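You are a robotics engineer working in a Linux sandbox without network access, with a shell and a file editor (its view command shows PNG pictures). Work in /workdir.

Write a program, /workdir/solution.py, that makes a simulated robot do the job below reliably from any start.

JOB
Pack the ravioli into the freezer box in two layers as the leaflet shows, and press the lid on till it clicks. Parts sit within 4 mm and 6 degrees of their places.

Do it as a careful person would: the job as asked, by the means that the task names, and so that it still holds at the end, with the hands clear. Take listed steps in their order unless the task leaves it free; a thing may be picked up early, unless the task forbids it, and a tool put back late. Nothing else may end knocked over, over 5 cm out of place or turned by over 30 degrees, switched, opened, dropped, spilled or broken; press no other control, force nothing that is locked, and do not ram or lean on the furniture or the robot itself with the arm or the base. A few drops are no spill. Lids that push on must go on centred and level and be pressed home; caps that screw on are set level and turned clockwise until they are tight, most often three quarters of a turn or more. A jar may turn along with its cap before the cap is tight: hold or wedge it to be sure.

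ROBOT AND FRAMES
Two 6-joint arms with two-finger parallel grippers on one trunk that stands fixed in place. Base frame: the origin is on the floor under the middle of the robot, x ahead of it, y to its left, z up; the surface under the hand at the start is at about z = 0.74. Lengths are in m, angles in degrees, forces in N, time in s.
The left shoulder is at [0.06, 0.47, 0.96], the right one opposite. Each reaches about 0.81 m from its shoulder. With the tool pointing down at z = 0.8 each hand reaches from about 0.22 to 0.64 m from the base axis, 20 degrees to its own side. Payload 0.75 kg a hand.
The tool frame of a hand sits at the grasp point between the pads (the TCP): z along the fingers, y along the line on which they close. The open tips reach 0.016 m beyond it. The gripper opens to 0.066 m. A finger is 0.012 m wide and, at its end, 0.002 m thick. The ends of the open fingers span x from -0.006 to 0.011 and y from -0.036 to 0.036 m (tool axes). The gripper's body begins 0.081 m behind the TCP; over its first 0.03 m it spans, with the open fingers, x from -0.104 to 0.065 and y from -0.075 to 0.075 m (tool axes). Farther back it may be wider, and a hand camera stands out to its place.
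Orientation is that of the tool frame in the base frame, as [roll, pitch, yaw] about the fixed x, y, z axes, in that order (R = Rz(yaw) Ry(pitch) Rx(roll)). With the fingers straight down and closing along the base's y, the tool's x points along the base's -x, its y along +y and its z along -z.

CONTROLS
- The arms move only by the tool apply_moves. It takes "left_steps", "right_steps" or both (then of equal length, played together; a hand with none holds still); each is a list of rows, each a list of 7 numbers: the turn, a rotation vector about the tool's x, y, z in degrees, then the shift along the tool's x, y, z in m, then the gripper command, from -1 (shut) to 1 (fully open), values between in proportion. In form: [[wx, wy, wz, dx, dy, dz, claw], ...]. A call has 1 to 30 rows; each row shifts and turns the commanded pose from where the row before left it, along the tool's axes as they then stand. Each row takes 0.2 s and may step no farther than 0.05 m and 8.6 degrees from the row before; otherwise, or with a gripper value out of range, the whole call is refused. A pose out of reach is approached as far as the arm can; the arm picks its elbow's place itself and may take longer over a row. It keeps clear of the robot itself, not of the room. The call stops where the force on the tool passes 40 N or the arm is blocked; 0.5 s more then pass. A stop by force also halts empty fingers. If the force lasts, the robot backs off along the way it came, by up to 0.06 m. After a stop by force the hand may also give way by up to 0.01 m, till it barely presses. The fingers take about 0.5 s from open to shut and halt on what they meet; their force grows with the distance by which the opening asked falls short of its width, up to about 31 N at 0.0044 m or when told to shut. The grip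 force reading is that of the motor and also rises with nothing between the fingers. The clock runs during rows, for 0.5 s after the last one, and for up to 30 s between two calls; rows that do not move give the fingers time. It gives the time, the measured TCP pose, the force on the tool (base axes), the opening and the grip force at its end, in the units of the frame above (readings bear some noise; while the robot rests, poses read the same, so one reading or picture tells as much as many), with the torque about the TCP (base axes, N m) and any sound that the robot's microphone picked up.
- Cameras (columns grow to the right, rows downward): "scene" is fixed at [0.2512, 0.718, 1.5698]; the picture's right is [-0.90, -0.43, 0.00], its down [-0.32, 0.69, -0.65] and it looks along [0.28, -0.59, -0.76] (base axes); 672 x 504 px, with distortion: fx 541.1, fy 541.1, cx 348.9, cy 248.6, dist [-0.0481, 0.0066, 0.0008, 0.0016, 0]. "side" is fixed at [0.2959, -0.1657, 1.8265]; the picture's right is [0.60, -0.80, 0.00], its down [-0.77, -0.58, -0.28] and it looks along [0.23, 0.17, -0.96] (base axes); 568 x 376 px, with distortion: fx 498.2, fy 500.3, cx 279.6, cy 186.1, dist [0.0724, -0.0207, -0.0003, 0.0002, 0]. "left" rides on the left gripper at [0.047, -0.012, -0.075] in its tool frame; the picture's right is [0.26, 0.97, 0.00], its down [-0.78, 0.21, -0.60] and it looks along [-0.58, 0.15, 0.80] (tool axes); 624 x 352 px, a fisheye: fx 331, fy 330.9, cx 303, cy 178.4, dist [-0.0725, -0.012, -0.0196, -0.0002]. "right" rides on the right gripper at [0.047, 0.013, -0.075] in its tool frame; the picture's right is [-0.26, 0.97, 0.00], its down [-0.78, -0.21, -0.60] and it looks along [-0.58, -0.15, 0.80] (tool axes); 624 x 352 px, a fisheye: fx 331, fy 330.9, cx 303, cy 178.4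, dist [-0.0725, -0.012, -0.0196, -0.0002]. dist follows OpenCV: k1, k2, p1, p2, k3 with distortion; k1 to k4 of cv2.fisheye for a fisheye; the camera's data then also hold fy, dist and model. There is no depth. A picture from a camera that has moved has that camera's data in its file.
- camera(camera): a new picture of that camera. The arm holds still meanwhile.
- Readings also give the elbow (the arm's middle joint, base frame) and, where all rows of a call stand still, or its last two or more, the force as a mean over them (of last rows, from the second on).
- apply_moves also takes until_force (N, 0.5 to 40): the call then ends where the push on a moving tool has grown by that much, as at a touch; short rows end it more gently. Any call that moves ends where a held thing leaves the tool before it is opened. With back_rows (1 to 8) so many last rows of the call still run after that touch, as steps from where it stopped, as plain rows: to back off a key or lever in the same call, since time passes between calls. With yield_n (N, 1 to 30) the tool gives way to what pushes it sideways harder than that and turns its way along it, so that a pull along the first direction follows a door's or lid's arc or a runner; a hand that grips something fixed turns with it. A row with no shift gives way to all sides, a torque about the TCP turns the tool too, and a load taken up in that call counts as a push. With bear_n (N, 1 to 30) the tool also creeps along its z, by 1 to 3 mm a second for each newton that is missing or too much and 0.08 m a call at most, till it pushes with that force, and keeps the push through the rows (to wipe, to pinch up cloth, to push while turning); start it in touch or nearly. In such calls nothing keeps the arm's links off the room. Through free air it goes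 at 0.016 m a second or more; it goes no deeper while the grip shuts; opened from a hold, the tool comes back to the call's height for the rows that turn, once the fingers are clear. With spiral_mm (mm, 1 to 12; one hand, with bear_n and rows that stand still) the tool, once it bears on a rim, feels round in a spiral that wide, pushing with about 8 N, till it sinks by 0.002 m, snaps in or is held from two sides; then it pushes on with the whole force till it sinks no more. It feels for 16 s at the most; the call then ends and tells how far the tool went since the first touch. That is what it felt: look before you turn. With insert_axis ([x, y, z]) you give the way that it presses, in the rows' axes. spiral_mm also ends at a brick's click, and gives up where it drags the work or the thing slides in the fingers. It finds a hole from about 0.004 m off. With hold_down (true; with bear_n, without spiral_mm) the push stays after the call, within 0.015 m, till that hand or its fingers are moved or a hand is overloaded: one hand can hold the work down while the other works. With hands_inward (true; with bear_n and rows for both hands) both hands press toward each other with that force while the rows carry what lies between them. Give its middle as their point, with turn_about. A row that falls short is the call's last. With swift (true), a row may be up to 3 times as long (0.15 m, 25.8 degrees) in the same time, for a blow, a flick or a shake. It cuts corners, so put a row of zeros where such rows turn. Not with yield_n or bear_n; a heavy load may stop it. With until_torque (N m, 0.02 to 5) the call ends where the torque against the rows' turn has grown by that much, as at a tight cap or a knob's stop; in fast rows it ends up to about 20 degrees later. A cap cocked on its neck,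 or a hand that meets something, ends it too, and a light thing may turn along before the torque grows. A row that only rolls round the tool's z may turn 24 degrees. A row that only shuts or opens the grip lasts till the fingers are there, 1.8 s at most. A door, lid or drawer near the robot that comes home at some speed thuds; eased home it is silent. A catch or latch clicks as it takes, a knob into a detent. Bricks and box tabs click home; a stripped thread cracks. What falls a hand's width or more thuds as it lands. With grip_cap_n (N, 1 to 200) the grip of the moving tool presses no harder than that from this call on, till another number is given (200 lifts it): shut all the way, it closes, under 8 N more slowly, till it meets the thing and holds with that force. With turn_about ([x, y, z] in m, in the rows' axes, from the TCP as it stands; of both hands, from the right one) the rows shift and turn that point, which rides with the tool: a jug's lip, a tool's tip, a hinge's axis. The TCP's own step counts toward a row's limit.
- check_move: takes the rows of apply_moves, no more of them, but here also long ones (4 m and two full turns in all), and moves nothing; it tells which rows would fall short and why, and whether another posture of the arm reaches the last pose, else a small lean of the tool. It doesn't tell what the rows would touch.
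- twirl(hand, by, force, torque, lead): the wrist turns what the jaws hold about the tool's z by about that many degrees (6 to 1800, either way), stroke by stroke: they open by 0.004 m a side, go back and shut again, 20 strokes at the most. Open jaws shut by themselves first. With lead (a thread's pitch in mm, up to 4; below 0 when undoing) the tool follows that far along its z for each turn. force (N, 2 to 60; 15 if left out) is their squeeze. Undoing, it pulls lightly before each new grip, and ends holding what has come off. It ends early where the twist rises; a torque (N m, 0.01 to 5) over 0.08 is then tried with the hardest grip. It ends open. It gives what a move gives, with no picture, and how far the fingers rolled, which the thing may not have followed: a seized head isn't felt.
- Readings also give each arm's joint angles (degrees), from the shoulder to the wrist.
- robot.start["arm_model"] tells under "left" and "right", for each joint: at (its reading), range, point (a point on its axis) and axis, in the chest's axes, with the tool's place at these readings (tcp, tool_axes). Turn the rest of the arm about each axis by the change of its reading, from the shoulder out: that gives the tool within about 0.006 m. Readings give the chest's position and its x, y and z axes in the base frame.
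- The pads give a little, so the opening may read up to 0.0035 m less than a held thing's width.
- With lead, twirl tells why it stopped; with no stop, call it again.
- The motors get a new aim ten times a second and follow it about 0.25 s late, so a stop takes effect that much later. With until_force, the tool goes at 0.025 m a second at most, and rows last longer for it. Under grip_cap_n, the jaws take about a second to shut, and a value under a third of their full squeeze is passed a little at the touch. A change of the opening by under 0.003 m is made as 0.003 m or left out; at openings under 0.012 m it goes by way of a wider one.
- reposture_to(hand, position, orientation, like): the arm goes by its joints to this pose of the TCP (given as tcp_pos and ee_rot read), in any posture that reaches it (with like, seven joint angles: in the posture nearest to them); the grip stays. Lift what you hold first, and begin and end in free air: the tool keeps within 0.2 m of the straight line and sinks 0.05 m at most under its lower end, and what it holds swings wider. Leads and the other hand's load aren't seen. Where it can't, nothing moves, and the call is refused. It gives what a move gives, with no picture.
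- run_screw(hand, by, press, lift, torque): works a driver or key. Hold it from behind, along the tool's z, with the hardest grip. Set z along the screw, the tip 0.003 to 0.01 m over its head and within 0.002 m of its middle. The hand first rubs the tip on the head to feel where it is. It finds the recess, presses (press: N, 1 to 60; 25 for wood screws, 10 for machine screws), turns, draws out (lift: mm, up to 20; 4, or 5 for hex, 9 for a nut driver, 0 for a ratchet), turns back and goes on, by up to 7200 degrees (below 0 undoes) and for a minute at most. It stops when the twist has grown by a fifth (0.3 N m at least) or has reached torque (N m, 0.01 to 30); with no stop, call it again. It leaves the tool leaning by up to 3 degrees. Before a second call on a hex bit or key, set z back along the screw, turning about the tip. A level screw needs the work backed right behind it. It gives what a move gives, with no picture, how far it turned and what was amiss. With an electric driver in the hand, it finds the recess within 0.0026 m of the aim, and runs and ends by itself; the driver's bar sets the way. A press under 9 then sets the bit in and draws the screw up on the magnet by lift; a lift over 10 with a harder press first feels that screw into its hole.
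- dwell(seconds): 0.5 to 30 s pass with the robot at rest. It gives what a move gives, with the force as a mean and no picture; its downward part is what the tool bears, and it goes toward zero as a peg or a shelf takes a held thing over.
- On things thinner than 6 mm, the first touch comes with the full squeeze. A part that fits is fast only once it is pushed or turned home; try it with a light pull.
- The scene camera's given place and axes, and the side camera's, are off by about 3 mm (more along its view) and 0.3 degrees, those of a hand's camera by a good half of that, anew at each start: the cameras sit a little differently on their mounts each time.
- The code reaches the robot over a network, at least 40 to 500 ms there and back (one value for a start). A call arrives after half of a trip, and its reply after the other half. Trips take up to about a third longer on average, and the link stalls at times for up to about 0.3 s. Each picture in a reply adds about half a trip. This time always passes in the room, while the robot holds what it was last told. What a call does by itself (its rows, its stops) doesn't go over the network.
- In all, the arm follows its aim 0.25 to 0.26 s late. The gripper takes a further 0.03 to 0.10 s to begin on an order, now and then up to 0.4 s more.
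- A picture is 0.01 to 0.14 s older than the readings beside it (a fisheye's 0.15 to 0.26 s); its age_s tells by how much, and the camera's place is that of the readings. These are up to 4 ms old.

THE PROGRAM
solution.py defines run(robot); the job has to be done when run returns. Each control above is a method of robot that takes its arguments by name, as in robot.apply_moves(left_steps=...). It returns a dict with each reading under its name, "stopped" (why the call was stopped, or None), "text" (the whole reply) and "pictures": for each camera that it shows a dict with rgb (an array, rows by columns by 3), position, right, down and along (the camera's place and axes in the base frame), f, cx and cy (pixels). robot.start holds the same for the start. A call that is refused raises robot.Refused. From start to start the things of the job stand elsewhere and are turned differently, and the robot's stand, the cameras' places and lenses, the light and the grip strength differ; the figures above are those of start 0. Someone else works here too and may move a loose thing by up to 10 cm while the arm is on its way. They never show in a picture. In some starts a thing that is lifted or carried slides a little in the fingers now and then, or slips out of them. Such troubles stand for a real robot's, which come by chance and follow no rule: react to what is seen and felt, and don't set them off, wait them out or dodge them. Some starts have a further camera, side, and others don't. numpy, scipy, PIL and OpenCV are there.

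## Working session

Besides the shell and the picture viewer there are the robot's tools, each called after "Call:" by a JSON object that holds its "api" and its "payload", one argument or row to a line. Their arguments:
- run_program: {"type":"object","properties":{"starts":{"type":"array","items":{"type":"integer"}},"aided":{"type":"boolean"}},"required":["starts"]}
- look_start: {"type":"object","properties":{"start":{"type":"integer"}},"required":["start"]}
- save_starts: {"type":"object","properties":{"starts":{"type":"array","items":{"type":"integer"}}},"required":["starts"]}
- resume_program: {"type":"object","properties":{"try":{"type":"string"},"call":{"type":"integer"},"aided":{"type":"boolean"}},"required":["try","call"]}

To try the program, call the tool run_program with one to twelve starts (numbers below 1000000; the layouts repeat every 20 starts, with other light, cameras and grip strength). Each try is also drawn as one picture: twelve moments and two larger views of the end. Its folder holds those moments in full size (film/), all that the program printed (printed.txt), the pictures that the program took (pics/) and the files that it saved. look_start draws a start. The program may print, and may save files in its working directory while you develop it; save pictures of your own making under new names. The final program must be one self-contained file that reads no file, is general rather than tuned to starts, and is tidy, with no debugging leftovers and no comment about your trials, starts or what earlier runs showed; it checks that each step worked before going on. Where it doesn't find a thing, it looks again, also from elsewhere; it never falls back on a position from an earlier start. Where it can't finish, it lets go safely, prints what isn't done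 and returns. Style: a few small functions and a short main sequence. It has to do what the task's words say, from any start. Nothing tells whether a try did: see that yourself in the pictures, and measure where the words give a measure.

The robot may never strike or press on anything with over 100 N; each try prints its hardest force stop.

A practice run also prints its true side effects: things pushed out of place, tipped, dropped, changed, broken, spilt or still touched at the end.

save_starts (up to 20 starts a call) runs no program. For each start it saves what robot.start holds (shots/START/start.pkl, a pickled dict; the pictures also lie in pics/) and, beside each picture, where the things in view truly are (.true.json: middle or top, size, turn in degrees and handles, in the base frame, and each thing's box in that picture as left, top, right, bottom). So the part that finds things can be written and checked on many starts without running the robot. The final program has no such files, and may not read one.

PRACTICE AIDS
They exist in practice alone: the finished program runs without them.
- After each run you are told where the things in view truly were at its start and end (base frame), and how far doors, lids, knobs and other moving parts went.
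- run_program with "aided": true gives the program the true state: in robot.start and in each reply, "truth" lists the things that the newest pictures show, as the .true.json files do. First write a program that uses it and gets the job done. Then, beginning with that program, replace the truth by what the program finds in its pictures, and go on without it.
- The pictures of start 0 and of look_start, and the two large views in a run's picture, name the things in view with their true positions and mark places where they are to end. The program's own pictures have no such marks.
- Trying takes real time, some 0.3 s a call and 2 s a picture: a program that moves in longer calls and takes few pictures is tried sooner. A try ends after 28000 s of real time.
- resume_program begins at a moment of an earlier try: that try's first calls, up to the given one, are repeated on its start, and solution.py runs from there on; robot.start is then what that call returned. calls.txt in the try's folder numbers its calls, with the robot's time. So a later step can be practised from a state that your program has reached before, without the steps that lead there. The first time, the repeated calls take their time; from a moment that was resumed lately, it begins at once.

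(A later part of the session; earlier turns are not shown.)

```bash
cd /workdir && sed -n 504,640p runs/017_start118/dev.txt | cut -c1-230
```

```text
== orange raviolo call 392 clock 857.1
   INBOX long divider [ 0.1 -1.  15. ] tilt 0
   INBOX short divider [-31.   -0.6  15. ] tilt 0
   INBOX short divider [31.1 -0.4 15. ] tilt 0
   INBOX orange raviolo [ 2.4 31.2 13. ] tilt 0
   INBOX orange raviolo [62.4 32.3 13. ] tilt 0
   INBOX orange raviolo [ -0.3 -33.1  13. ] tilt 0
   INBOX orange raviolo [-62.7  31.8  13. ] tilt 0
   INBOX orange raviolo [-62.4 -32.3  13. ] tilt 0
   INBOX orange raviolo [ 62.8 -32.8  13. ] tilt 0
      mv#393 r to [ 350.  -252.9  897.8] hd 36.8 lean -0.0 roll 0.0 off [-0.4 -1.6  1.3] r[ 0.1 -0.6 -0.1] F[3.7, 2.5, -1.2] st 0.00
   spot#394 shelf  [ 389.1 -207.1  752.2] t[ 0. -0.] y91.7 [0.94] inn[-15.4   5.5   0.4] TRUE [ 397 -210  765] y-88 t0 E[-1.1 -0.2 -0.1  3.4  2.6  3.6]
misfit shelf [ 39.  172.6 -26. ] t[-0. -0.] y5.0
      mv#395 r to [ 389.1 -207.1  818.2] hd -268.3 lean -0.0 roll 0.0 off [-0.6 -0.8 -2.3] r[-0.6  0.4 -0. ] F[-0.2, 0.2, 1.2] st 0.00
   spot#396 shelf  [ 389.1 -206.9  752.2] t[ 0. -0.] y91.6 [0.79] inn[0.1 0.2 0. ] TRUE [ 397 -210  765] y-88 t0 E[-1.1 -0.2 -0.1  3.4  2.5  3.7]
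      mv#397 r to [ 389.1 -206.9  781.2] hd -268.4 lean -0.0 roll 0.0 off [-0.6  2.1  0.8] r[ 0.1  0.2 -0.2] F[-0.1, 0.0, 1.5] st 0.00
   spot#398 shelf  [ 389.2 -206.7  752.2] t[ 0. -0.] y91.5 [0.76] inn[ 0.1  0.2 -0. ] TRUE [ 397 -210  765] y-88 t0 E[-1.1 -0.2 -0.1  3.4  2.5  3.7]
      mv#399 r to [ 389.2 -206.7  763.2] hd -268.5 lean -0.0 roll 0.0 off [0.1 0.1 0.4] r[-0.  -0.4  0.1] F[1.3, 0.6, 1.5] st 0.00
   grip#400 right 0.0000 {'grip_cap_n': 31} -> w 0.0032 F 27.5 at [ 389.3 -206.9  762.6] hd -268.5 lean -0.2 roll -0.4
      mv#401 r to [ 389.3 -206.9  792.6] hd -268.5 lean -0.2 roll -0.4 off [0.4 1.9 1.6] r[0.3 0.1 0.4] F[0.5, 1.4, -3.5] st 0.00
   hand#402 shelf sc 0.58 d[-0.3 -0.1  0.2] r[ 0.  -0.3 -0. ]
   hand#402 shelf sc 0.58 d[-0.9 -0.1  0.3] r[ 0.  -0.3 -0. ]
      mv#403 r to [ 421.1 -511.8  912.2] hd -1.8 lean -0.0 roll 0.0 off [-2.6  3.5 -1.8] r[ 1.   0.2 -0.1] F[-3.9, 0.0, -1.5] st 0.00
   hand#404 shelf sc 0.58 d[ 0.2 -0.1  0.1] r[0.  0.1 0. ]
   hand#404 shelf sc 0.59 d[ 1.  -0.1  0.1] r[ 0.1 -0.1 -0. ]
   spot#404 box  [ 559.1 -256.   752.2] t[-0.  0.] y86.8 [0.64, 0.63, 0.63, 0.53, 0.51, 0.29, 0.63, 0.54, 0.3, 0.53] inn[ 3.2 -0.2  1.2] TRUE [ 568 -259  779] y-93 t0 E[-1.1 -0.2 -0.1  3.3  2.6  3.6]
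      mv#405 r to [ 560.9 -254.   852.1] hd 86.5 lean 4.5 roll -7.0 off [ 2.6 -4.4 -5.9] r[-0.7  0.2 -0.4] F[-0.5, 0.9, 0.9] st 0.00
   hand#406 shelf sc 0.56 d[-0.2  0.1  0.3] r[-0.1 -0.4  0.1]
   hand#406 shelf sc 0.57 d[0.3 0.1 0.3] r[-0.1 -0.8  0.1]
      mv#407 r to [ 561.  -254.1  837.4] hd 86.6 lean 4.0 roll -7.0 off [-0.8  1.3  0.8] r[-0.2  0.3 -0.1] F[0.3, 0.1, 0.8] st 0.00
      mv#408 r to [ 561.  -254.1  823.4] hd 86.6 lean 4.0 roll -7.0 off [ 0.2 -0.8 -1.5] r[ 0.1 -0.1  0.1] F[-0.1, -0.4, 1.8] st 0.00
      mv#409 r to [ 553.9 -261.1  808.1] hd 86.9 lean -1.0 roll -0.0 off [3.5 1.7 6.6] r[ 0.  -0.7  0.2] F[-6.5, -2.5, 2.5] st 0.00
      mv#410 r to [ 559.  -258.   797.1] hd 86.9 lean -1.0 roll -0.0 off [2.9 0.7 5.7] r[ 0.4 -1.1 -0.5] F[-7.3, -2.5, 9.4] st 0.02
      mv#411 r to [ 559.  -258.   794.1] hd 86.9 lean -1.0 roll -0.0 off [3.3 1.  8.4] r[ 0.2 -0.8 -0.2] F[-4.0, -2.0, 14.4] st 0.01
      mv#412 r to [ 559.  -258.   794.1] hd 86.9 lean -1.0 roll -0.0 off [3.3 1.1 8. ] r[ 0.3 -0.9 -0.1] F[-1.4, -0.1, 23.6] st 0.01
      mv#413 r to [ 559.  -258.   794.1] hd 86.9 lean -1.0 roll -0.0 off [3.4 1.1 7.7] r[ 0.4 -1.1  0. ] F[1.7, 0.7, 28.5] st 0.01
      mv#414 r to [ 559.  -258.   789.1] hd 86.9 lean -1.0 roll -0.0 off [ 3.5  1.4 12. ] r[ 0.6 -1.   0. ] F[-7.3, -3.7, 31.4] st 0.00
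the shelf does not go down
      mv#415 r to [ 562.6 -256.5  855. ] hd 86.9 lean -0.3 roll -1.0 off [-13.6  -3.3 -39.7] r[-1.5  4.7  0.8] F[-1.0, -0.1, -3.4] st 0.20
      mv#416 l to [410.5 381.6 959. ] hd -14.2 lean -0.0 roll 0.0 off [-0.5  0.5 -4.3] r[-0.1  0.5  0.2] F[0.0, -0.1, 1.9] st 0.00
      mv#417 r to [ 421.  -511.8  912. ] hd -1.8 lean -0.0 roll 0.0 off [-2.5  0.7  0.9] r[ 0.4 -0.1 -0.1] F[4.5, -0.5, -1.7] st 0.00
   hand#418 shelf sc 0.59 d[ 0.  -0.1 -0.5] r[ 0. -0. -0.]
   hand#418 shelf sc 0.59 d[ 0.7 -0.1 -0.7] r[ 0.1 -0.2 -0. ]
   spot#418 box  [ 553.4 -256.1  752. ] t[-0. -0.] y87.1 [0.64, 0.64, 0.65, 0.53, 0.64, 0.34, 0.5, 0.45, 0.52, 0.29] inn[-6.1  0.1 -0.4] TRUE [ 558 -261  779] y-92 t0 E[-1.1 -0.2 -0.1  3.3  2.6  3.6]
      mv#419 r to [ 416.4 -512.4  912. ] hd -1.6 lean -0.0 roll 0.0 off [ 0.7 -0.   0.2] r[-0.  -0.1 -0.2] F[4.6, -0.3, -1.2] st 0.00
   hand#420 shelf sc 0.57 d[ 0.1 -0.  -0.1] r[ 0.  0. -0.]
   hand#420 shelf sc 0.59 d[ 0.6 -0.1 -0.2] r[ 0.  -0.2 -0. ]
   spot#420 box  [ 553.3 -256.5  752. ] t[-0. -0.] y87.1 [0.67, 0.67, 0.67, 0.53, 0.67, 0.66, 0.32, 0.51, 0.48, 0.52] inn[-0.1 -0.8 -0.2] TRUE [ 558 -261  779] y-92 t0 E[-1.1 -0.2 -0.1  3.3  2.6  3.6]
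      mv#421 r to [ 555.1 -254.4  851.5] hd 86.8 lean 4.0 roll -7.0 off [-1.2 -2.  -6. ] r[-0.9  0.9 -0.1] F[-0.3, -0.4, 0.1] st 0.00
   hand#422 shelf sc 0.57 d[-0.2  0.2  0.2] r[-0.1 -0.4  0.1]
   hand#422 shelf sc 0.57 d[0.4 0.2 0.2] r[-0.1 -0.7  0.1]
      mv#423 r to [ 555.2 -254.5  836.7] hd 86.9 lean 3.6 roll -7.0 off [-0.1  0.5 -0.8] r[ 0.  -0.1 -0. ] F[1.2, 0.3, -0.3] st 0.00
      mv#424 r to [ 555.2 -254.5  822.7] hd 86.9 lean 3.6 roll -7.0 off [0.3 0.4 1.3] r[-0.  -0.1  0. ] F[-0.3, -0.3, 1.4] st 0.00
      mv#425 r to [ 548.1 -261.6  807.4] hd 87.2 lean -1.4 roll -0.0 off [1.  0.1 1.9] r[-0.1 -0.2  0.2] F[-6.0, -3.1, -0.4] st 0.00
      mv#426 r to [ 550.7 -260.1  796.4] hd 87.2 lean -1.4 roll -0.0 off [ 0.8  1.1 -0.4] r[-0. -0. -0.] F[-5.2, -3.5, 0.4] st 0.00
      mv#427 r to [ 550.7 -260.1  793.4] hd 87.2 lean -1.4 roll -0.0 off [-1.4 -0.5 -3. ] r[-0.   0.2 -0.1] F[3.0, 1.8, -1.0] st 0.00
      mv#428 r to [ 550.7 -260.1  793.4] hd 87.2 lean -1.4 roll -0.0 off [ 0.4 -1.   0.4] r[-0.2 -0.  -0. ] F[-2.2, -0.4, -2.3] st 0.00
      mv#429 r to [ 550.7 -260.1  788.4] hd 87.2 lean -1.4 roll -0.0 off [-0.7  0.4  0.7] r[0.3 0.1 0.3] F[0.4, -0.2, 1.2] st 0.00
   grip#430 right 0.0152 {} -> w 0.0151 F 0.0 at [ 549.3 -259.2  787.8] hd 87.4 lean -0.9 roll 0.1
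      mv#431 r to [ 549.3 -259.2  877.8] hd 87.4 lean -0.9 roll 0.1 off [ 0.1  0.  -0.2] r[-0.1  0.   0. ] F[1.6, -0.3, -2.5] st 0.12
   grip#432 right 0.0660 {} -> w 0.066 F 0.0 at [ 550.2 -258.8  882.3] hd 87.4 lean -0.9 roll -0.0
   spot#433 box  [ 550.2 -258.5  751.9] t[-0. -0.] y87.2 [0.62, 0.62, 0.63, 0.57, 0.47, 0.39, 0.31, 0.4, 0.33, 0.13] inn[-3.5 -1.8 -0.2] TRUE [ 558 -261  791] y-92 t0 E[-1.  -0.2 -0.1  3.3  2.5  3.5]
   spot#433 shelf  [ 562.3 -241.7  778.3] t[ 0. -0.] y87.2 [0.62, 0.62, 0.63, 0.4, 0.17, 0.14, 0.37, 0.45] inn[12.4 18.   0.6] TRUE [ 558 -261  791] y-92 t0 E[-1.1 -0.2 -0.   3.3  2.5  3.5]
misfit shelf [ 17.3 -11.2   0.4] t[-0. -0.] y0.0
the shelf is off its place
      mv#434 l to [410.5 381.6 959. ] hd -14.2 lean -0.0 roll 0.0 off [-0.9 -0.4  2.2] r[-0.2 -0.5 -0.1] F[-0.4, 0.2, -2.0] st 0.00
      mv#435 r to [ 484.7 -286.7  905. ] hd 23.3 lean -0.0 roll 0.0 off [-0.3 -0.5 -2.7] r[-0.1 -0.2  0.2] F[6.0, 3.0, 0.0] st 0.00
   spot#436 box  [ 550.4 -259.7  752. ] t[ 0. -0.] y87.5 [0.76, 0.76, 0.76, 0.76, 0.4, 0.45, 0.31, 0.31, 0.4, 0.38] inn[ 0.2 -1.3 -0. ] TRUE [ 558 -261  791] y-92 t0 E[-1.1 -0.2 -0.1  3.3  2.5  3.5]
      mv#437 r to [ 500.3 -269.9  923.8] hd 24.4 lean -0.0 roll 0.0 off [-0.9  0.9  1.3] r[ 0.  -0.2 -0.5] F[-4.3, -1.9, -0.9] st 0.00
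   spot#438 shelf NOT SEEN [ 562.3 -241.7  778. ] t[0. 0.] y87.2 [0.27, 0.23, 0.59, 0.57, 0.44, 0.47, 0.59, 0.49, 0.43, 0.45] inn[ 4.6 -5.2  0.2] TRUE [ 558 -261  791] y-92 t0 E[-1.1 -0.2 -0.1  3.3  2.5  3.5]
      mv#439 r to [ 534.  -317.2  950.8] hd 69.4 lean -0.0 roll 0.0 off [ 1.4 -1.2  0.1] r[-0.3  0.3 -0. ] F[-5.4, -1.9, -1.3] st 0.00
   spot#440 shelf  [ 561.9 -241.7  778.2] t[-0. -0.] y87.0 [0.55, 0.55, 0.55, 0.33, 0.33, 0.21, 0.28, 0.28, 0.3, 0.3] inn[-0.3  0.   0.4] TRUE [ 558 -261  791] y-92 t0 E[-1.1 -0.2 -0.   3.3  2.5  3.5]
misfit shelf [ 18.5 -10.7   0.2] t[-0.  0.] y-0.5
      mv#442 r to [ 561.9 -241.7  844.2] hd -93.0 lean -0.0 roll 0.0 off [-0.3  1.5 -1.9] r[-0.3 -0.3  0.3] F[-1.3, -0.5, 1.3] st 0.26
   spot#443 shelf  [ 560.7 -244.6  778.7] t[-0. -0.] y87.2 [0.74] inn[-1.3 -2.9  0.8] TRUE [ 558 -261  791] y-92 t0 E[-1.1 -0.2 -0.   3.2  2.6  3.5]
      mv#444 r to [ 560.7 -244.6  807.7] hd -92.8 lean -0.0 roll 0.0 off [1.  1.  4.1] r[ 0.2  0.2 -0.1] F[0.3, 0.0, 1.4] st 0.09
   spot#445 shelf  [ 561.  -244.8  778.6] t[ 0. -0.] y87.2 [0.69, 0.62, 0.62, 0.08] inn[ 0.4 -0.1 -0.4] TRUE [ 558 -261  791] y-92 t0 E[-1.1 -0.2 -0.   3.1  2.6  3.6]
      mv#446 r to [ 561.  -244.8  789.6] hd -92.8 lean -0.0 roll 0.0 off [-0.9 -0.2  0.6] r[ 0.3 -0.2  0. ] F[0.6, -0.4, 1.4] st 0.06
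   grip#447 right 0.0000 {'grip_cap_n': 31} -> w 0.0032 F 27.6 at [ 559.3 -244.4  789.6] hd -92.7 lean -0.3 roll 0.1
      mv#448 r to [ 559.3 -244.4  819.6] hd -92.7 lean -0.3 roll 0.1 off [-1.2 -1.2 -2.6] r[-0.5  0.2  0.1] F[0.0, 0.0, -3.6] st 0.09
   hand#449 shelf sc 0.44 d[ 0.4 -0.2  0.6] r[0.  0.1 0. ]
   hand#449 shelf sc 0.47 d[-8.7 -0.1 -0.2] r[ 0.1 -1.8 -0.6]
      mv#450 r to [ 412.3 -515.5  912. ] hd -1.8 lean -0.0 roll 0.0 off [-1.5  1.4 -0.6] r[ 1.4 -0.2 -0.3] F[4.0, -0.3, -2.8] st 0.00
   hand#451 shelf sc 0.51 d[-0.  0. -0.] r[-0.  -0.1  0. ]
   hand#451 shelf sc 0.57 d[-8.7  0.  -0.7] r[-0.  -1.4 -0.3]
   spot#451 box  [ 550.8 -259.9  752. ] t[-0.  0.] y87.6 [0.65, 0.65, 0.65, 0.52, 0.49, 0.64, 0.29, 0.31, 0.54, 0.51] inn[ 7.3 -0.1  2. ] TRUE [ 566 -262  779] y-93 t0 E[-1.  -0.2 -0.   3.   2.6  3.4]
      mv#452 r to [ 552.4 -257.5  852.8] hd 87.4 lean 4.7 roll -7.0 off [-0.5 -0.6 -4.8] r[-1.  -0.2  0.4] F[-0.5, 0.4, 0.6] st 0.00
   hand#453 shelf sc 0.54 d[0.3 0.2 0.4] r[-0.1 -0.2  0.1]
   hand#453 shelf sc 0.58 d[-9.5  0.2 -0.4] r[-0.1 -1.7 -0.2]
      mv#454 r to [ 552.5 -257.2  838.2] hd 87.5 lean 4.5 roll -7.0 off [ 1.3 -0.   0.6] r[-0.1  0.  -0.1] F[0.2, 0.0, 0.7] st 0.00
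      mv#455 r to [ 552.5 -257.2  824.2] hd 87.5 lean 4.5 roll -7.0 off [0.8 0.4 2.5] r[ 0.1 -0.4 -0.1] F[1.3, 0.0, 3.4] st 0.00
      mv#456 r to [ 545.6 -264.2  808.9] hd 87.8 lean -0.4 roll -0.0 off [ 2.8 -0.1  8.2] r[ 0.3 -0.8  0.1] F[-6.4, -2.2, 7.3] st 0.00
   !! call 457 stopped: stopped in row 4 (right hand): the force on the tool changed by as much as was asked; the commanded pose now lies on the row's lin
      mv#457 r to [ 550.2 -262.8  797.9] hd 87.8 lean -0.4 roll -0.0 off [ 3.8  0.6 19.6] r[ 0.4 -1.6  0.1] F[4.9, 2.1, 3.1] st 0.00
      mv#458 r to [ 550.2 -262.8  794.9] hd 87.8 lean -0.4 roll -0.0 off [ 4.2  0.4 21.8] r[ 1.1 -1.6  0.1] F[2.4, 1.0, 21.3] st 0.00
      mv#459 r to [ 550.2 -262.8  794.9] hd 87.8 lean -0.4 roll -0.0 off [ 6.1  1.3 21.5] r[ 1.1 -1.8  0. ] F[-11.0, -5.5, 29.1] st 0.00
      mv#460 r to [ 550.2 -262.8  794.9] hd 87.8 lean -0.4 roll -0.0 off [ 6.2  1.7 14.9] r[ 0.6 -1.8  0. ] F[-0.9, -1.4, 38.9] st 0.00
   !! call 461 stopped: stopped in row 6 (right hand): the force on the tool changed by as much as was asked; the commanded pose now lies on the row's lin
      mv#461 r to [ 550.2 -262.8  789.9] hd 87.8 lean -0.4 roll -0.0 off [ 7.5  2.  20.6] r[ 1.4 -1.9 -0.2] F[0.7, 0.0, 0.5] st 0.00
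the shelf does not go down
      mv#462 r to [ 557.7 -260.8  855. ] hd 87.5 lean 1.0 roll -1.8 off [0.2 0.3 4. ] r[ 0.1 -0.3  0.1] F[1.7, 1.1, -3.0] st 0.00
      mv#463 l to [410.5 381.6 959. ] hd -14.2 lean -0.0 roll 0.0 off [ 0.3  0.3 -2.5] r[ 0.2  0.5 -0.1] F[-3.0, 0.7, -0.1] st 0.00
      mv#464 r to [ 412.6 -515.6  912. ] hd -1.8 lean -0.0 roll 0.0 off [-0.3  1.5  1.1] r[ 0.8 -0.3  0.3] F[3.7, -0.1, -2.2] st 0.00
   hand#465 shelf sc 0.00 d[-0.1  0.1  0.4] r[-0.1 -0.3  0.1]
   hand#465 shelf sc 0.58 d[-9.4 -0.1 -7.1] r[ 0.1 -0.3 -0.4]
   spot#465 box  [ 557.9 -259.1  752. ] t[-0.  0.] y87.2 [0.63, 0.63, 0.64, 0.52, 0.5, 0.64, 0.28, 0.53, 0.15, 0.3] inn[ 7.5  0.6 -0.4] TRUE [ 566 -261  779] y-93 t0 E[-1.  -0.2 -0.   3.1  2.6  3.4]
      mv#466 r to [ 418.7 -514.3  912. ] hd -2.0 lean -0.0 roll 0.0 off [ 1.5 -0.5 -0.6] r[-0.4 -0.2 -0.2] F[-3.0, -0.2, -1.6] st 0.00
   hand#467 shelf sc 0.60 d[-0.3  0.  -0. ] r[-0.   0.  -0.1]
   hand#467 shelf sc 0.60 d[-2.   0.   0.1] r[-0.   0.4 -0.1]
   spot#467 box  [ 558.2 -258.8  752. ] t[-0.  0.] y87.1 [0.63, 0.63, 0.63, 0.54, 0.62, 0.48, 0.51, 0.31, 0.54, 0.29] inn[ 0.3  0.4 -0.6] TRUE [ 566 -261  779] y-93 t0 E[-1.  -0.2 -0.   3.1  2.6  3.4]
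      mv#468 r to [ 560.3 -265.3  845.4] hd 86.5 lean 4.3 roll -6.9 off [-2.1  0.1 -2.3] r[-0.6  0.5  0.4] F[-0.9, 0.1, 1.1] st 0.00
   hand#469 shelf sc 0.56 d[-0.5  0.2  0.1] r[-0.1 -0.4  0. ]
   hand#469 shelf sc 0.58 d[-2.2  0.2  0.3] r[-0.1 -0.2  0. ]
      mv#470 r to [ 560.4 -265.7  830.6] hd 86.5 lean 3.9 roll -7.0 off [0.3 0.4 1. ] r[-0.1 -0.3  0. ] F[-0.1, 0.8, 0.2] st 0.00
      mv#471 r to [ 560.4 -265.7  816.6] hd 86.5 lean 3.9 roll -7.0 off [-0.2 -0.  -1.3] r[0.1 0.1 0.1] F[-1.1, -1.1, 1.3] st 0.00
      mv#472 r to [ 552.5 -273.3  802. ] hd 86.8 lean -1.1 roll -0.0 off [ 1.5 -1.3  2.2] r[-0.3 -0.4 -0.3] F[-6.1, -2.7, -0.4] st 0.00
      mv#473 r to [ 555.7 -273.2  791. ] hd 86.8 lean -1.1 roll -0.0 off [1.  0.5 1.7] r[ 0.4 -0.  -0.1] F[-3.9, -2.7, 0.8] st 0.00
      mv#474 r to [ 555.7 -273.2  788. ] hd 86.8 lean -1.1 roll -0.0 off [-0.3 -0.5 -1.9] r[-0.  -0.   0.1] F[1.4, 0.7, 2.7] st 0.00
      mv#475 r to [ 555.7 -273.2  788. ] hd 86.8 lean -1.1 roll -0.0 off [-0.9 -0.7  0.4] r[-0.2  0.4 -0. ] F[-4.5, -1.9, 0.4] st 0.00
      mv#476 r to [ 555.7 -273.2  783. ] hd 86.8 lean -1.1 roll -0.0 off [-0.5  1.1  0.2] r[ 0.3 -0.1  0. ] F[-2.6, -1.9, 3.8] st 0.00
   grip#477 right 0.0152 {} -> w 0.015 F 0.0 at [ 555.2 -272.1  783.2] hd 87.0 lean -0.9 roll -0.1
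      mv#478 r to [ 555.2 -272.1  873.2] hd 87.0 lean -0.9 roll -0.1 off [ 0.2  1.4 -3.3] r[-0.2  0.2  0.2] F[1.7, 0.6, -2.4] st 0.09
   grip#479 right 0.0660 {} -> w 0.066 F 0.0 at [ 556.7 -270.1  874.5] hd 87.2 lean -0.9 roll -0.3
   spot#480 box  [ 556.5 -259.5  751.8] t[-0.  0.] y86.9 [0.63, 0.63, 0.63, 0.55, 0.31, 0.43, 0.22, 0.36, 0.35, 0.34] inn[-1.8 -0.6 -0.3] TRUE [ 564 -259  791] y87 t0 E[-1.  -0.2 -0.   3.   2.6  3.3]
   spot#480 shelf  [ 557.9 -239.2  777.4] t[0. 0.] y-93.3 [0.69, 0.69, 0.37, 0.44, 0.29, 0.23, 0.6] inn[ 1.9 23.8 -1.1] TRUE [ 564 -259  791] y87 t0 E[-1.1 -0.2 -0.   3.   2.6  3.3]
misfit shelf [20.3 -0.2 -0.5] t[-0. -0.] y179.8
the shelf is off its place
      mv#481 l to [410.5 381.6 959. ] hd -14.2 lean -0.0 roll 0.0 off [-1.5 -0.1  1.2] r[-0.1 -0.2 -0. ] F[4.4, -2.4, 0.9] st 0.00
      mv#482 r to [ 490.8 -287.4  905. ] hd 23.0 lean -0.0 roll 0.0 off [-1.7 -0.7 -3.5] r[-0.2  0.1 -0.4] F[5.1, 2.2, -0.6] st 0.00
   spot#483 box  [ 556.8 -259.9  751.9] t[-0.  0.] y87.0 [0.72, 0.72, 0.72, 0.6, 0.48, 0.37, 0.23, 0.35, 0.41, 0.19] inn[ 0.2 -0.4 -0.1] TRUE [ 564 -259  791] y87 t0 E[-1.1 -0.2 -0.   3.   2.6  3.3]
      mv#484 r to [ 496.1 -267.8  923.7] hd 24.9 lean -0.0 roll 0.0 off [-0.1 -0.2  1.2] r[-0.1 -0.2  0. ] F[-3.3, -2.7, -0.7] st 0.00
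   spot#485 shelf NOT SEEN [ 557.9 -239.2  777.9] t[0. 0.] y-93.3 [0.53, 0.53, 0.58, 0.57, 0.56, 0.34, 0.43, 0.46, 0.22, 0.32] inn[-12.3  14.7   0.3] TRUE [ 564 -259  791] y87 t0 E[-1.1 -0.2 -0.   3.   2.6  3.3]
      mv#486 r to [ 530.1 -314.9  950.7] hd 69.9 lean -0.0 roll 0.0 off [1.  1.3 0.2] r[ 0.  -0.1 -0.1] F[-5.1, -2.4, -1.5] st 0.00
   spot#487 shelf  [ 568.3 -242.9  778.2] t[ 0. -0.] y-93.1 [0.55, 0.55, 0.55, 0.22, 0.32, 0.27, 0.52, 0.3, 0.27, 0.26] inn[10.8 -3.8  0.5] TRUE [ 564 -259  791] y87 t0 E[-1.1 -0.2 -0.   3.   2.6  3.3]
misfit shelf [ 17.5 -10.6   0.3] t[-0. -0.] y179.9
      mv#489 r to [ 568.3 -242.9  844.2] hd -93.1 lean -0.0 roll 0.0 off [-1.3  0.9 -1.1] r[-0.3  0.1  0.1] F[1.1, 0.0, 0.8] st 0.38
   spot#490 shelf  [ 567.  -245.   778.8] t[-0. -0.] y-93.3 [0.73] inn[-1.3 -2.1  0.9] TRUE [ 564 -259  791] y87 t0 E[-1.  -0.2 -0.   3.   2.6  3.3]
```

```bash
cd /workdir && for s in 100 101 103 104 106 110; do echo "== $s"; n=$(grep -n "== orange" runs/017_start$s/dev.txt | tail -1 | cut -d: -f1); sed -n "$((n+14)),$((n+40))p" runs/017_start$s/dev.txt | cut -c1-200 | awk '/misfit/{print; exit} {print}' | tail -17; done
```

```text
== 100
   hand#426 shelf sc 0.57 d[0.2 0.1 0. ] r[-0.   0.1  0. ]
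   hand#426 shelf sc 0.57 d[ 1.2  0.1 -0.1] r[-0.  -0.2  0.1]
   spot#426 box  [ 612.  -290.1  752.3] t[ 0. -0.] y90.3 [0.76] inn[ 0.4  0.7 -0.3] TRUE [ 602 -293  779] y-90 t0 E[ 1.   0.2 -0.5 -2.  -2.1  1.4]
      mv#427 r to [ 613.6 -287.6  852.3] hd -270.0 lean 4.9 roll -7.0 off [ -3.4  -2.8 -10.1] r[-0.8  0.7  0. ] F[0.5, 0.4, 1.2] st 0.36
   hand#428 shelf sc 0.35 d[-0.1  0.1  0.1] r[-0.  -0.3  0.1]
   hand#428 shelf sc 0.35 d[1.7 0.1 0.1] r[-0.  -1.1  0.2]
      mv#429 r to [ 613.7 -287.7  837.4] hd -269.9 lean 4.5 roll -7.0 off [-1.8 -2.1 -1.9] r[-0.3  0.5 -0. ] F[-3.3, -0.3, 0.0] st 0.31
      mv#430 r to [ 613.7 -287.7  837.4] hd -269.9 lean 4.5 roll -7.0 off [ 3.3 -0.2  1.4] r[ 0.1 -0.5 -0.1] F[-3.2, -0.3, -2.3] st 0.31
      mv#431 r to [ 613.7 -287.7  837.4] hd -269.9 lean 4.5 roll -7.0 off [-1.2 -0.5 -1.9] r[-0.1  0.2 -0. ] F[8.2, 2.3, -1.2] st 0.31
      mv#432 r to [ 613.7 -287.7  823.4] hd -269.9 lean 4.5 roll -7.0 off [1.  0.3 1.6] r[-0.1  0.  -0.1] F[-2.2, -1.1, 0.2] st 0.26
      mv#433 r to [ 607.  -295.1  808.1] hd -269.6 lean -0.4 roll -0.0 off [1.6 1.  2.6] r[ 0.2 -0.7 -0. ] F[-7.2, -1.9, -0.4] st 0.71
      mv#434 r to [ 610.2 -292.5  797.1] hd -269.6 lean -0.4 roll -0.0 off [ 0.1 -0.9  2.6] r[-0.2  0.2 -0. ] F[-3.5, -1.5, 0.6] st 0.77
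      mv#435 r to [ 610.2 -292.5  794.1] hd -269.6 lean -0.4 roll -0.0 off [-0.7  0.6 -3.4] r[ 0.2  0.2 -0.1] F[0.8, 0.2, 1.0] st 0.77
      mv#436 r to [ 610.2 -292.5  794.1] hd -269.6 lean -0.4 roll -0.0 off [-0.6 -0.3 -3.4] r[ 0.   0.3 -0.1] F[0.8, 0.5, -2.8] st 0.77
      mv#437 r to [ 610.2 -292.5  794.1] hd -269.6 lean -0.4 roll -0.0 off [-0.4 -0.7 -2.2] r[-0.1  0.2  0.2] F[5.8, 1.3, -3.1] st 0.77
      mv#438 r to [ 610.2 -292.5  789.1] hd -269.6 lean -0.4 roll -0.0 off [ 0.4 -0.6  1.2] r[-0.2 -0.3  0.1] F[-1.9, -1.0, 0.1] st 0.76
   grip#439 right 0.0151 {} -> w 0.0151 F 0.1 at [ 612.  -292.9  789.9] hd -269.5 lean -0.5 roll -0.6
== 101
   hand#391 shelf sc 0.60 d[ 0.3 -0.  -0. ] r[0.  0.1 0. ]
   hand#391 shelf sc 0.60 d[ 1.5 -0.1 -0.2] r[ 0.  -0.2  0.1]
   spot#391 box  [ 536.  -295.   752.6] t[0. 0.] y89.8 [0.74] inn[1.9 1.9 1. ] TRUE [ 536 -288  779] y90 t0 E[ 0.4  0.1 -0.6 -3.1  1.   2.9]
      mv#392 r to [ 537.6 -291.8  853.4] hd 89.5 lean 5.1 roll -6.9 off [ 0.5 -5.3 -4.5] r[-1.   0.2 -0.3] F[0.4, -0.5, 0.7] st 0.00
   hand#393 shelf sc 0.59 d[0.  0.1 0.2] r[-0.  -0.4  0.1]
   hand#393 shelf sc 0.59 d[1.1 0.1 0.1] r[-0.1 -0.8  0.2]
      mv#394 r to [ 537.7 -291.7  838.6] hd 89.6 lean 4.7 roll -7.0 off [ 1.  -0.7  0.3] r[ 0.  -0.1  0.2] F[-0.6, 0.0, 0.4] st 0.00
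      mv#395 r to [ 537.7 -291.7  824.6] hd 89.6 lean 4.7 roll -7.0 off [-0.  -0.5  0.5] r[ 0.1  0.2 -0.3] F[0.4, -0.3, 0.8] st 0.00
      mv#396 r to [ 531.1 -299.   809.2] hd 90.0 lean -0.3 roll 0.0 off [1.3 0.3 0.5] r[-0.3 -0.2  0.1] F[-4.2, -1.3, -0.8] st 0.00
      mv#397 r to [ 533.9 -297.2  798.2] hd 90.0 lean -0.3 roll 0.0 off [ 0.1 -0.1  0.7] r[-0.1 -0.1  0.1] F[-5.5, -2.3, 0.9] st 0.00
      mv#398 r to [ 533.9 -297.2  795.2] hd 90.0 lean -0.3 roll 0.0 off [-1.4 -0.2 -2.1] r[ 0.3 -0.1  0.2] F[-1.4, -0.5, -0.5] st 0.00
      mv#399 r to [ 533.9 -297.2  795.2] hd 90.0 lean -0.3 roll 0.0 off [ 0.5 -0.9  0.1] r[-0.  0.  0.] F[-4.4, -3.1, 0.0] st 0.00
      mv#400 r to [ 533.9 -297.2  790.2] hd 90.0 lean -0.3 roll 0.0 off [ 1.3 -0.2  0.3] r[-0.  -0.1 -0.2] F[-0.3, -0.6, 2.3] st 0.00
   grip#401 right 0.0152 {} -> w 0.0152 F 0.0 at [ 534.6 -297.3  789.8] hd 89.7 lean -0.3 roll 0.0
      mv#402 r to [ 534.6 -297.3  879.8] hd 89.7 lean -0.3 roll 0.0 off [-0.2  1.7  0.8] r[ 0.1  0.  -0.1] F[1.7, -0.2, -3.0] st 0.00
   grip#403 right 0.0660 {} -> w 0.0656 F 0.1 at [ 534.6 -294.5  882.3] hd 89.9 lean -0.2 roll -0.0
   spot#404 box  [ 533.3 -297.4  752.6] t[0. 0.] y90.0 [0.53, 0.73, 0.73, 0.67, 0.68, 0.34, 0.39, 0.45, 0.38, 0.38] inn[-2.8 -2.3 -0.4] TRUE [ 533 -291  779] y90 t0 E[ 0.4  0.1 -0.6 -3.1  1.   2.8]
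== 103
   hand#374 shelf sc 0.58 d[ 1.5  0.  -0. ] r[-0.  -0.1  0. ]
   spot#374 box  [ 541.2 -441.1  752.1] t[0.  0.1] y88.8 [0.67, 0.67, 0.66, 0.47, 0.67, 0.43, 0.54, 0.3, 0.36, 0.49] inn[ 1.5  0.3 -0.4] TRUE [ 534 -442  779] y89 t0 E[ 0.3 -0.2 -0.  -0.8 -2.  -1.4]
      mv#375 r to [ 543.  -439.9  850.9] hd 88.5 lean 4.7 roll -6.9 off [-1.8 -3.2 -3.5] r[-1.   0.  -0.1] F[1.0, -0.7, 1.5] st 0.00
   hand#376 shelf sc 0.59 d[-0.1  0.2  0.3] r[-0.1 -0.3  0.1]
   hand#376 shelf sc 0.59 d[1.2 0.2 0.1] r[-0.1 -0.9  0.2]
      mv#377 r to [ 543.2 -439.9  836.2] hd 88.6 lean 4.4 roll -7.0 off [-1.1 -0.  -1.8] r[0.1 0.5 0.1] F[-0.3, 0.2, 0.4] st 0.00
      mv#378 r to [ 543.2 -439.9  822.2] hd 88.6 lean 4.4 roll -7.0 off [ 2.1 -0.5  2.3] r[-0.1 -0.   0.1] F[0.4, -0.9, 1.7] st 0.00
      mv#379 r to [ 536.2 -447.2  807. ] hd 88.9 lean -0.6 roll 0.0 off [ 0.7 -0.   0. ] r[-0.1 -0.2 -0.1] F[-4.3, -0.4, -0.1] st 0.00
      mv#380 r to [ 538.4 -445.8  796. ] hd 88.9 lean -0.6 roll 0.0 off [ 0.2 -0.1  0.5] r[-0.1 -0.1 -0.1] F[-3.5, -0.6, 0.2] st 0.00
      mv#381 r to [ 538.4 -445.8  793. ] hd 88.9 lean -0.6 roll 0.0 off [ 0.3  0.6 -1.7] r[ 0.1 -0.   0.1] F[-3.4, 0.2, 0.6] st 0.00
      mv#382 r to [ 538.4 -445.8  793. ] hd 88.9 lean -0.6 roll 0.0 off [-1.6  0.4 -1.9] r[0.1 0.6 0.1] F[3.5, 0.8, -4.3] st 0.00
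      mv#383 r to [ 538.4 -445.8  793. ] hd 88.9 lean -0.6 roll 0.0 off [-0.1 -0.9 -0.2] r[-0.3 -0.2 -0.3] F[6.2, 0.5, -1.9] st 0.00
      mv#384 r to [ 538.4 -445.8  788. ] hd 88.9 lean -0.6 roll 0.0 off [1.1 0.5 1.9] r[ 0.1 -0.2  0.2] F[-5.3, -0.3, 0.2] st 0.00
   grip#385 right 0.0152 {} -> w 0.0154 F 0.0 at [ 539.4 -445.2  789.8] hd 89.1 lean -0.5 roll -0.1
      mv#386 r to [ 539.4 -445.2  879.8] hd 89.1 lean -0.5 roll -0.1 off [-0.3  0.4  0.6] r[ 0.1 -0.   0. ] F[0.7, 0.7, -2.5] st 0.00
   grip#387 right 0.0660 {} -> w 0.0655 F 0.0 at [ 539.4 -444.8  881.9] hd 89.2 lean -0.3 roll -0.3
   spot#388 box  [ 538.  -444.   752.1] t[0.  0.1] y89.1 [0.52, 0.81] inn[-3.3 -3.  -0. ] TRUE [ 533 -444  791] y-91 t0 E[ 0.3 -0.2 -0.  -0.8 -2.  -1.4]
== 104
   hand#409 shelf sc 0.59 d[ 0.8 -0.1 -0. ] r[ 0.  -0.  -0.1]
   spot#409 box  [ 546.4 -342.1  752. ] t[-0.  0.] y91.6 [0.72, 0.73, 0.73, 0.46, 0.74, 0.55, 0.37, 0.51, 0.4, 0.47] inn[ 1.7  1.1 -0. ] TRUE [ 544 -342  779] y-89 t0 E[ 1.1 -0.  -0.2 -3.1 -0.5 -0.2]
      mv#410 r to [ 548.1 -340.   851.7] hd -268.7 lean 5.3 roll -6.9 off [-1.  -4.  -4.2] r[-0.9  0.4 -0.1] F[1.6, 0.4, 0.5] st 0.00
   hand#411 shelf sc 0.51 d[-0.1  0.1  0.3] r[-0.  -0.4  0.1]
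   hand#411 shelf sc 0.50 d[0.8 0.1 0.2] r[-0.1 -0.7  0. ]
      mv#412 r to [ 548.2 -340.1  837. ] hd -268.7 lean 4.9 roll -7.0 off [ 0.3 -1.1 -0.2] r[-0.3  0.2 -0. ] F[0.6, 0.1, 1.1] st 0.00
      mv#413 r to [ 548.2 -340.1  823. ] hd -268.7 lean 4.9 roll -7.0 off [-0.   0.6  0.9] r[ 0.1 -0.1 -0.2] F[0.4, 0.0, 1.3] st 0.00
      mv#414 r to [ 541.6 -347.6  807.7] hd -268.4 lean -0.0 roll 0.0 off [1.2 1.2 0.8] r[ 0.3 -0.3  0. ] F[-5.1, -0.5, 0.2] st 0.00
      mv#415 r to [ 544.4 -344.9  796.7] hd -268.4 lean -0.0 roll 0.0 off [-0.3 -0.9 -0.3] r[ 0.2  0.3 -0. ] F[-5.8, -1.4, 0.9] st 0.00
      mv#416 r to [ 544.4 -344.9  793.7] hd -268.4 lean -0.0 roll 0.0 off [-0.4 -0.6 -0.9] r[-0.4  0.  -0. ] F[0.3, -0.1, 0.7] st 0.00
      mv#417 r to [ 544.4 -344.9  788.7] hd -268.4 lean -0.0 roll 0.0 off [0.1 0.3 0.3] r[-0.2 -0.2  0. ] F[0.9, 0.6, 1.7] st 0.00
   grip#418 right 0.0151 {} -> w 0.015 F 0.0 at [ 544.2 -344.6  788.8] hd -268.3 lean -0.2 roll -0.2
      mv#419 r to [ 544.2 -344.6  878.8] hd -268.3 lean -0.2 roll -0.2 off [0.7 0.6 0.8] r[0.3 0.1 0.2] F[1.1, -0.4, -2.1] st 0.00
   grip#420 right 0.0660 {} -> w 0.066 F 0.1 at [ 544.9 -344.   881.1] hd -268.1 lean 0.1 roll -0.2
   spot#421 box  [ 546.4 -342.2  751.9] t[-0. -0.] y91.5 [0.75] inn[-2.1 -1.3 -0.6] TRUE [ 542 -344  779] y-88 t0 E[ 1.1 -0.1 -0.2 -2.9 -0.8 -0.2]
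   spot#421 shelf  [ 554.7 -327.3  778.5] t[ 0. -0.] y91.6 [0.69, 0.69, 0.69, 0.67, 0.44, 0.24] inn[10.3 17.4  0.7] TRUE [ 542 -344  791] y-88 t0 E[ 1.  -0.1 -0.1 -2.9 -0.8 -0.2]
misfit shelf [14.7 -8.7  0.6] t[-0. -0.] y0.1
== 106
   hand#365 shelf sc 0.56 d[ 0.3 -0.  -0.1] r[ 0.  -0.1  0. ]
   spot#365 box  [ 488.9 -292.3  751.3] t[0.2 0.1] y87.5 [0.68, 0.7, 0.71, 0.5, 0.49, 0.5, 0.55, 0.35, 0.52, 0.49] inn[ 1.1  1.2 -0.3] TRUE [ 490 -290  779] y-93 t0 E[ 0.8  0.3 -0.2 -3.1  0.7 -1. ]
      mv#366 r to [ 490.7 -290.1  852. ] hd 87.2 lean 4.9 roll -6.9 off [-1.  -5.3 -4. ] r[-0.9  0.3 -0.3] F[-1.1, 0.0, 1.5] st 0.00
   hand#367 shelf sc 0.30 d[-0.1  0.1  0.3] r[-0.  -0.4  0.1]
   hand#367 shelf sc 0.32 d[0.3 0.1 0.4] r[-0.1 -0.9  0.2]
      mv#368 r to [ 490.7 -290.1  837.3] hd 87.3 lean 4.5 roll -6.9 off [-0.5 -0.6  0.2] r[-0.2  0.   0.3] F[-0.5, 0.1, 1.1] st 0.00
      mv#369 r to [ 490.7 -290.1  823.3] hd 87.3 lean 4.5 roll -6.9 off [-1.2  1.8  0.3] r[ 0.4  0.1 -0. ] F[0.3, 0.2, 1.9] st 0.00
      mv#370 r to [ 483.7 -297.1  808. ] hd 87.6 lean -0.5 roll 0.1 off [ 2.5 -0.3  0.9] r[-0.  -0.5  0.1] F[-3.6, -1.0, -0.5] st 0.00
      mv#371 r to [ 487.9 -295.9  797. ] hd 87.6 lean -0.5 roll 0.1 off [ 0.4  0.8 -0. ] r[ 0.1 -0.1  0. ] F[-2.0, -1.0, 0.6] st 0.00
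      mv#372 r to [ 487.9 -295.9  794. ] hd 87.6 lean -0.5 roll 0.1 off [-1.2 -1.  -1.6] r[-0.2  0.1  0.2] F[1.1, 0.2, 1.3] st 0.00
      mv#373 r to [ 487.9 -295.9  794. ] hd 87.6 lean -0.5 roll 0.1 off [-0.7 -0.5  0.3] r[-0.2  0.4 -0.1] F[-4.4, -1.4, -0.1] st 0.00
      mv#374 r to [ 487.9 -295.9  789. ] hd 87.6 lean -0.5 roll 0.1 off [0.  0.7 0.2] r[ 0.2 -0.  -0.1] F[0.1, 0.5, 1.9] st 0.00
   grip#375 right 0.0152 {} -> w 0.0151 F 0.0 at [ 488.  -295.2  788.6] hd 87.5 lean -0.2 roll -0.1
      mv#376 r to [ 488.  -295.2  878.6] hd 87.5 lean -0.2 roll -0.1 off [ 0.8 -0.3  1. ] r[-0.1  0.1 -0. ] F[0.4, -0.2, -2.0] st 0.00
   grip#377 right 0.0660 {} -> w 0.0659 F 0.1 at [ 488.9 -295.1  880.8] hd 87.4 lean -0.2 roll 0.0
   spot#378 box  [ 488.5 -295.9  751.3] t[0.2 0.1] y87.5 [0.69, 0.81] inn[-0.6 -3.8 -0.1] TRUE [ 489 -293  779] y-93 t0 E[ 0.8  0.3 -0.2 -3.1  0.7 -1. ]
   spot#378 shelf  [ 500.4 -279.5  777.6] t[ 0. -0.] y87.3 [0.77, 0.77, 0.76, 0.69, 0.72, 0.31, 0.09] inn[12.6 16.2  0.5] TRUE [ 490 -292  791] y-93 t0 E[ 0.8  0.2 -0.2 -3.1  0.7 -1. ]
== 110
      mv#407 r to [ 455.8 -497.   912. ] hd -1.8 lean -0.0 roll 0.0 off [-0.1 -0.8  3.1] r[ 0.5 -0.2  0.2] F[-3.9, 0.5, -1.1] st 0.00
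   hand#408 shelf sc 0.54 d[ 0.3 -0.   0.2] r[-0.   0.1  0. ]
   hand#408 shelf sc 0.54 d[ 1.1 -0.   0.1] r[-0. -0.  0.]
   spot#408 box  [ 593.8 -241.1  752. ] t[0. 0.] y89.1 [0.64, 0.64, 0.64, 0.55, 0.64, 0.52, 0.55, 0.33, 0.5, 0.31] inn[ 0.2  0.9 -0.6] TRUE [ 590 -246  779] y-91 t0 E[-0.1 -0.4  0.4  1.2 -2.  -0.6]
      mv#409 r to [ 595.6 -238.9  850.7] hd 88.9 lean 4.9 roll -6.9 off [-2.3 -1.7 -9.4] r[-0.7  1.  -0.3] F[-2.0, -0.7, 0.5] st 0.36
   hand#410 shelf sc 0.59 d[0.  0.1 0.1] r[-0.  -0.4  0.1]
   hand#410 shelf sc 0.58 d[1.  0.1 0.1] r[-0.1 -0.8  0.1]
      mv#411 r to [ 595.7 -238.8  835.9] hd 89.0 lean 4.5 roll -7.0 off [ 1.2 -0.2  2.5] r[ 0.1 -0.1  0.6] F[0.2, 0.0, 0.5] st 0.32
      mv#412 r to [ 595.7 -238.8  821.9] hd 89.0 lean 4.5 roll -7.0 off [ 0.7 -0.8  0. ] r[ 0.1 -0.1  0. ] F[0.2, -0.2, 0.2] st 0.27
      mv#413 r to [ 588.7 -246.2  806.6] hd 89.3 lean -0.5 roll 0.0 off [0.7 0.8 0.8] r[-0.1 -0.  -0.5] F[-7.7, -3.0, -0.6] st 0.73
      mv#414 r to [ 591.  -244.   795.6] hd 89.3 lean -0.5 roll 0.0 off [1.4 1.  0.9] r[ 0.2 -0.5 -0.2] F[-3.8, -1.9, 0.6] st 0.77
      mv#415 r to [ 591.  -244.   792.6] hd 89.3 lean -0.5 roll 0.0 off [-0.9  0.1 -0.3] r[-0.   0.4  0.2] F[-7.8, -3.5, -0.3] st 0.76
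      mv#416 r to [ 591.  -244.   787.6] hd 89.3 lean -0.5 roll 0.0 off [-1.  -0.8 -0.4] r[-0.3  0.1  0.3] F[-2.1, 0.2, 5.5] st 0.75
   grip#417 right 0.0152 {} -> w 0.015 F 0.0 at [ 590.  -244.6  787.3] hd 89.6 lean -0.7 roll 0.2
      mv#418 r to [ 590.  -244.6  877.3] hd 89.6 lean -0.7 roll 0.2 off [ 0.2 -0.6 -0.3] r[ 0.  -0.2  0.1] F[-1.8, -0.9, -2.4] st 1.05
   grip#419 right 0.0660 {} -> w 0.0656 F 0.0 at [ 590.1 -245.   877.3] hd 89.6 lean -0.6 roll -0.1
   spot#420 box  [ 591.  -242.6  752. ] t[0. 0.] y89.3 [0.55, 0.61, 0.62, 0.41, 0.56, 0.43, 0.61, 0.56, 0.18, 0.41] inn[-3.  -1.5 -0. ] TRUE [ 587 -247  779] y-91 t0 E[-0.1 -0.4  0.4  1.2 -2.  -0.6]
```

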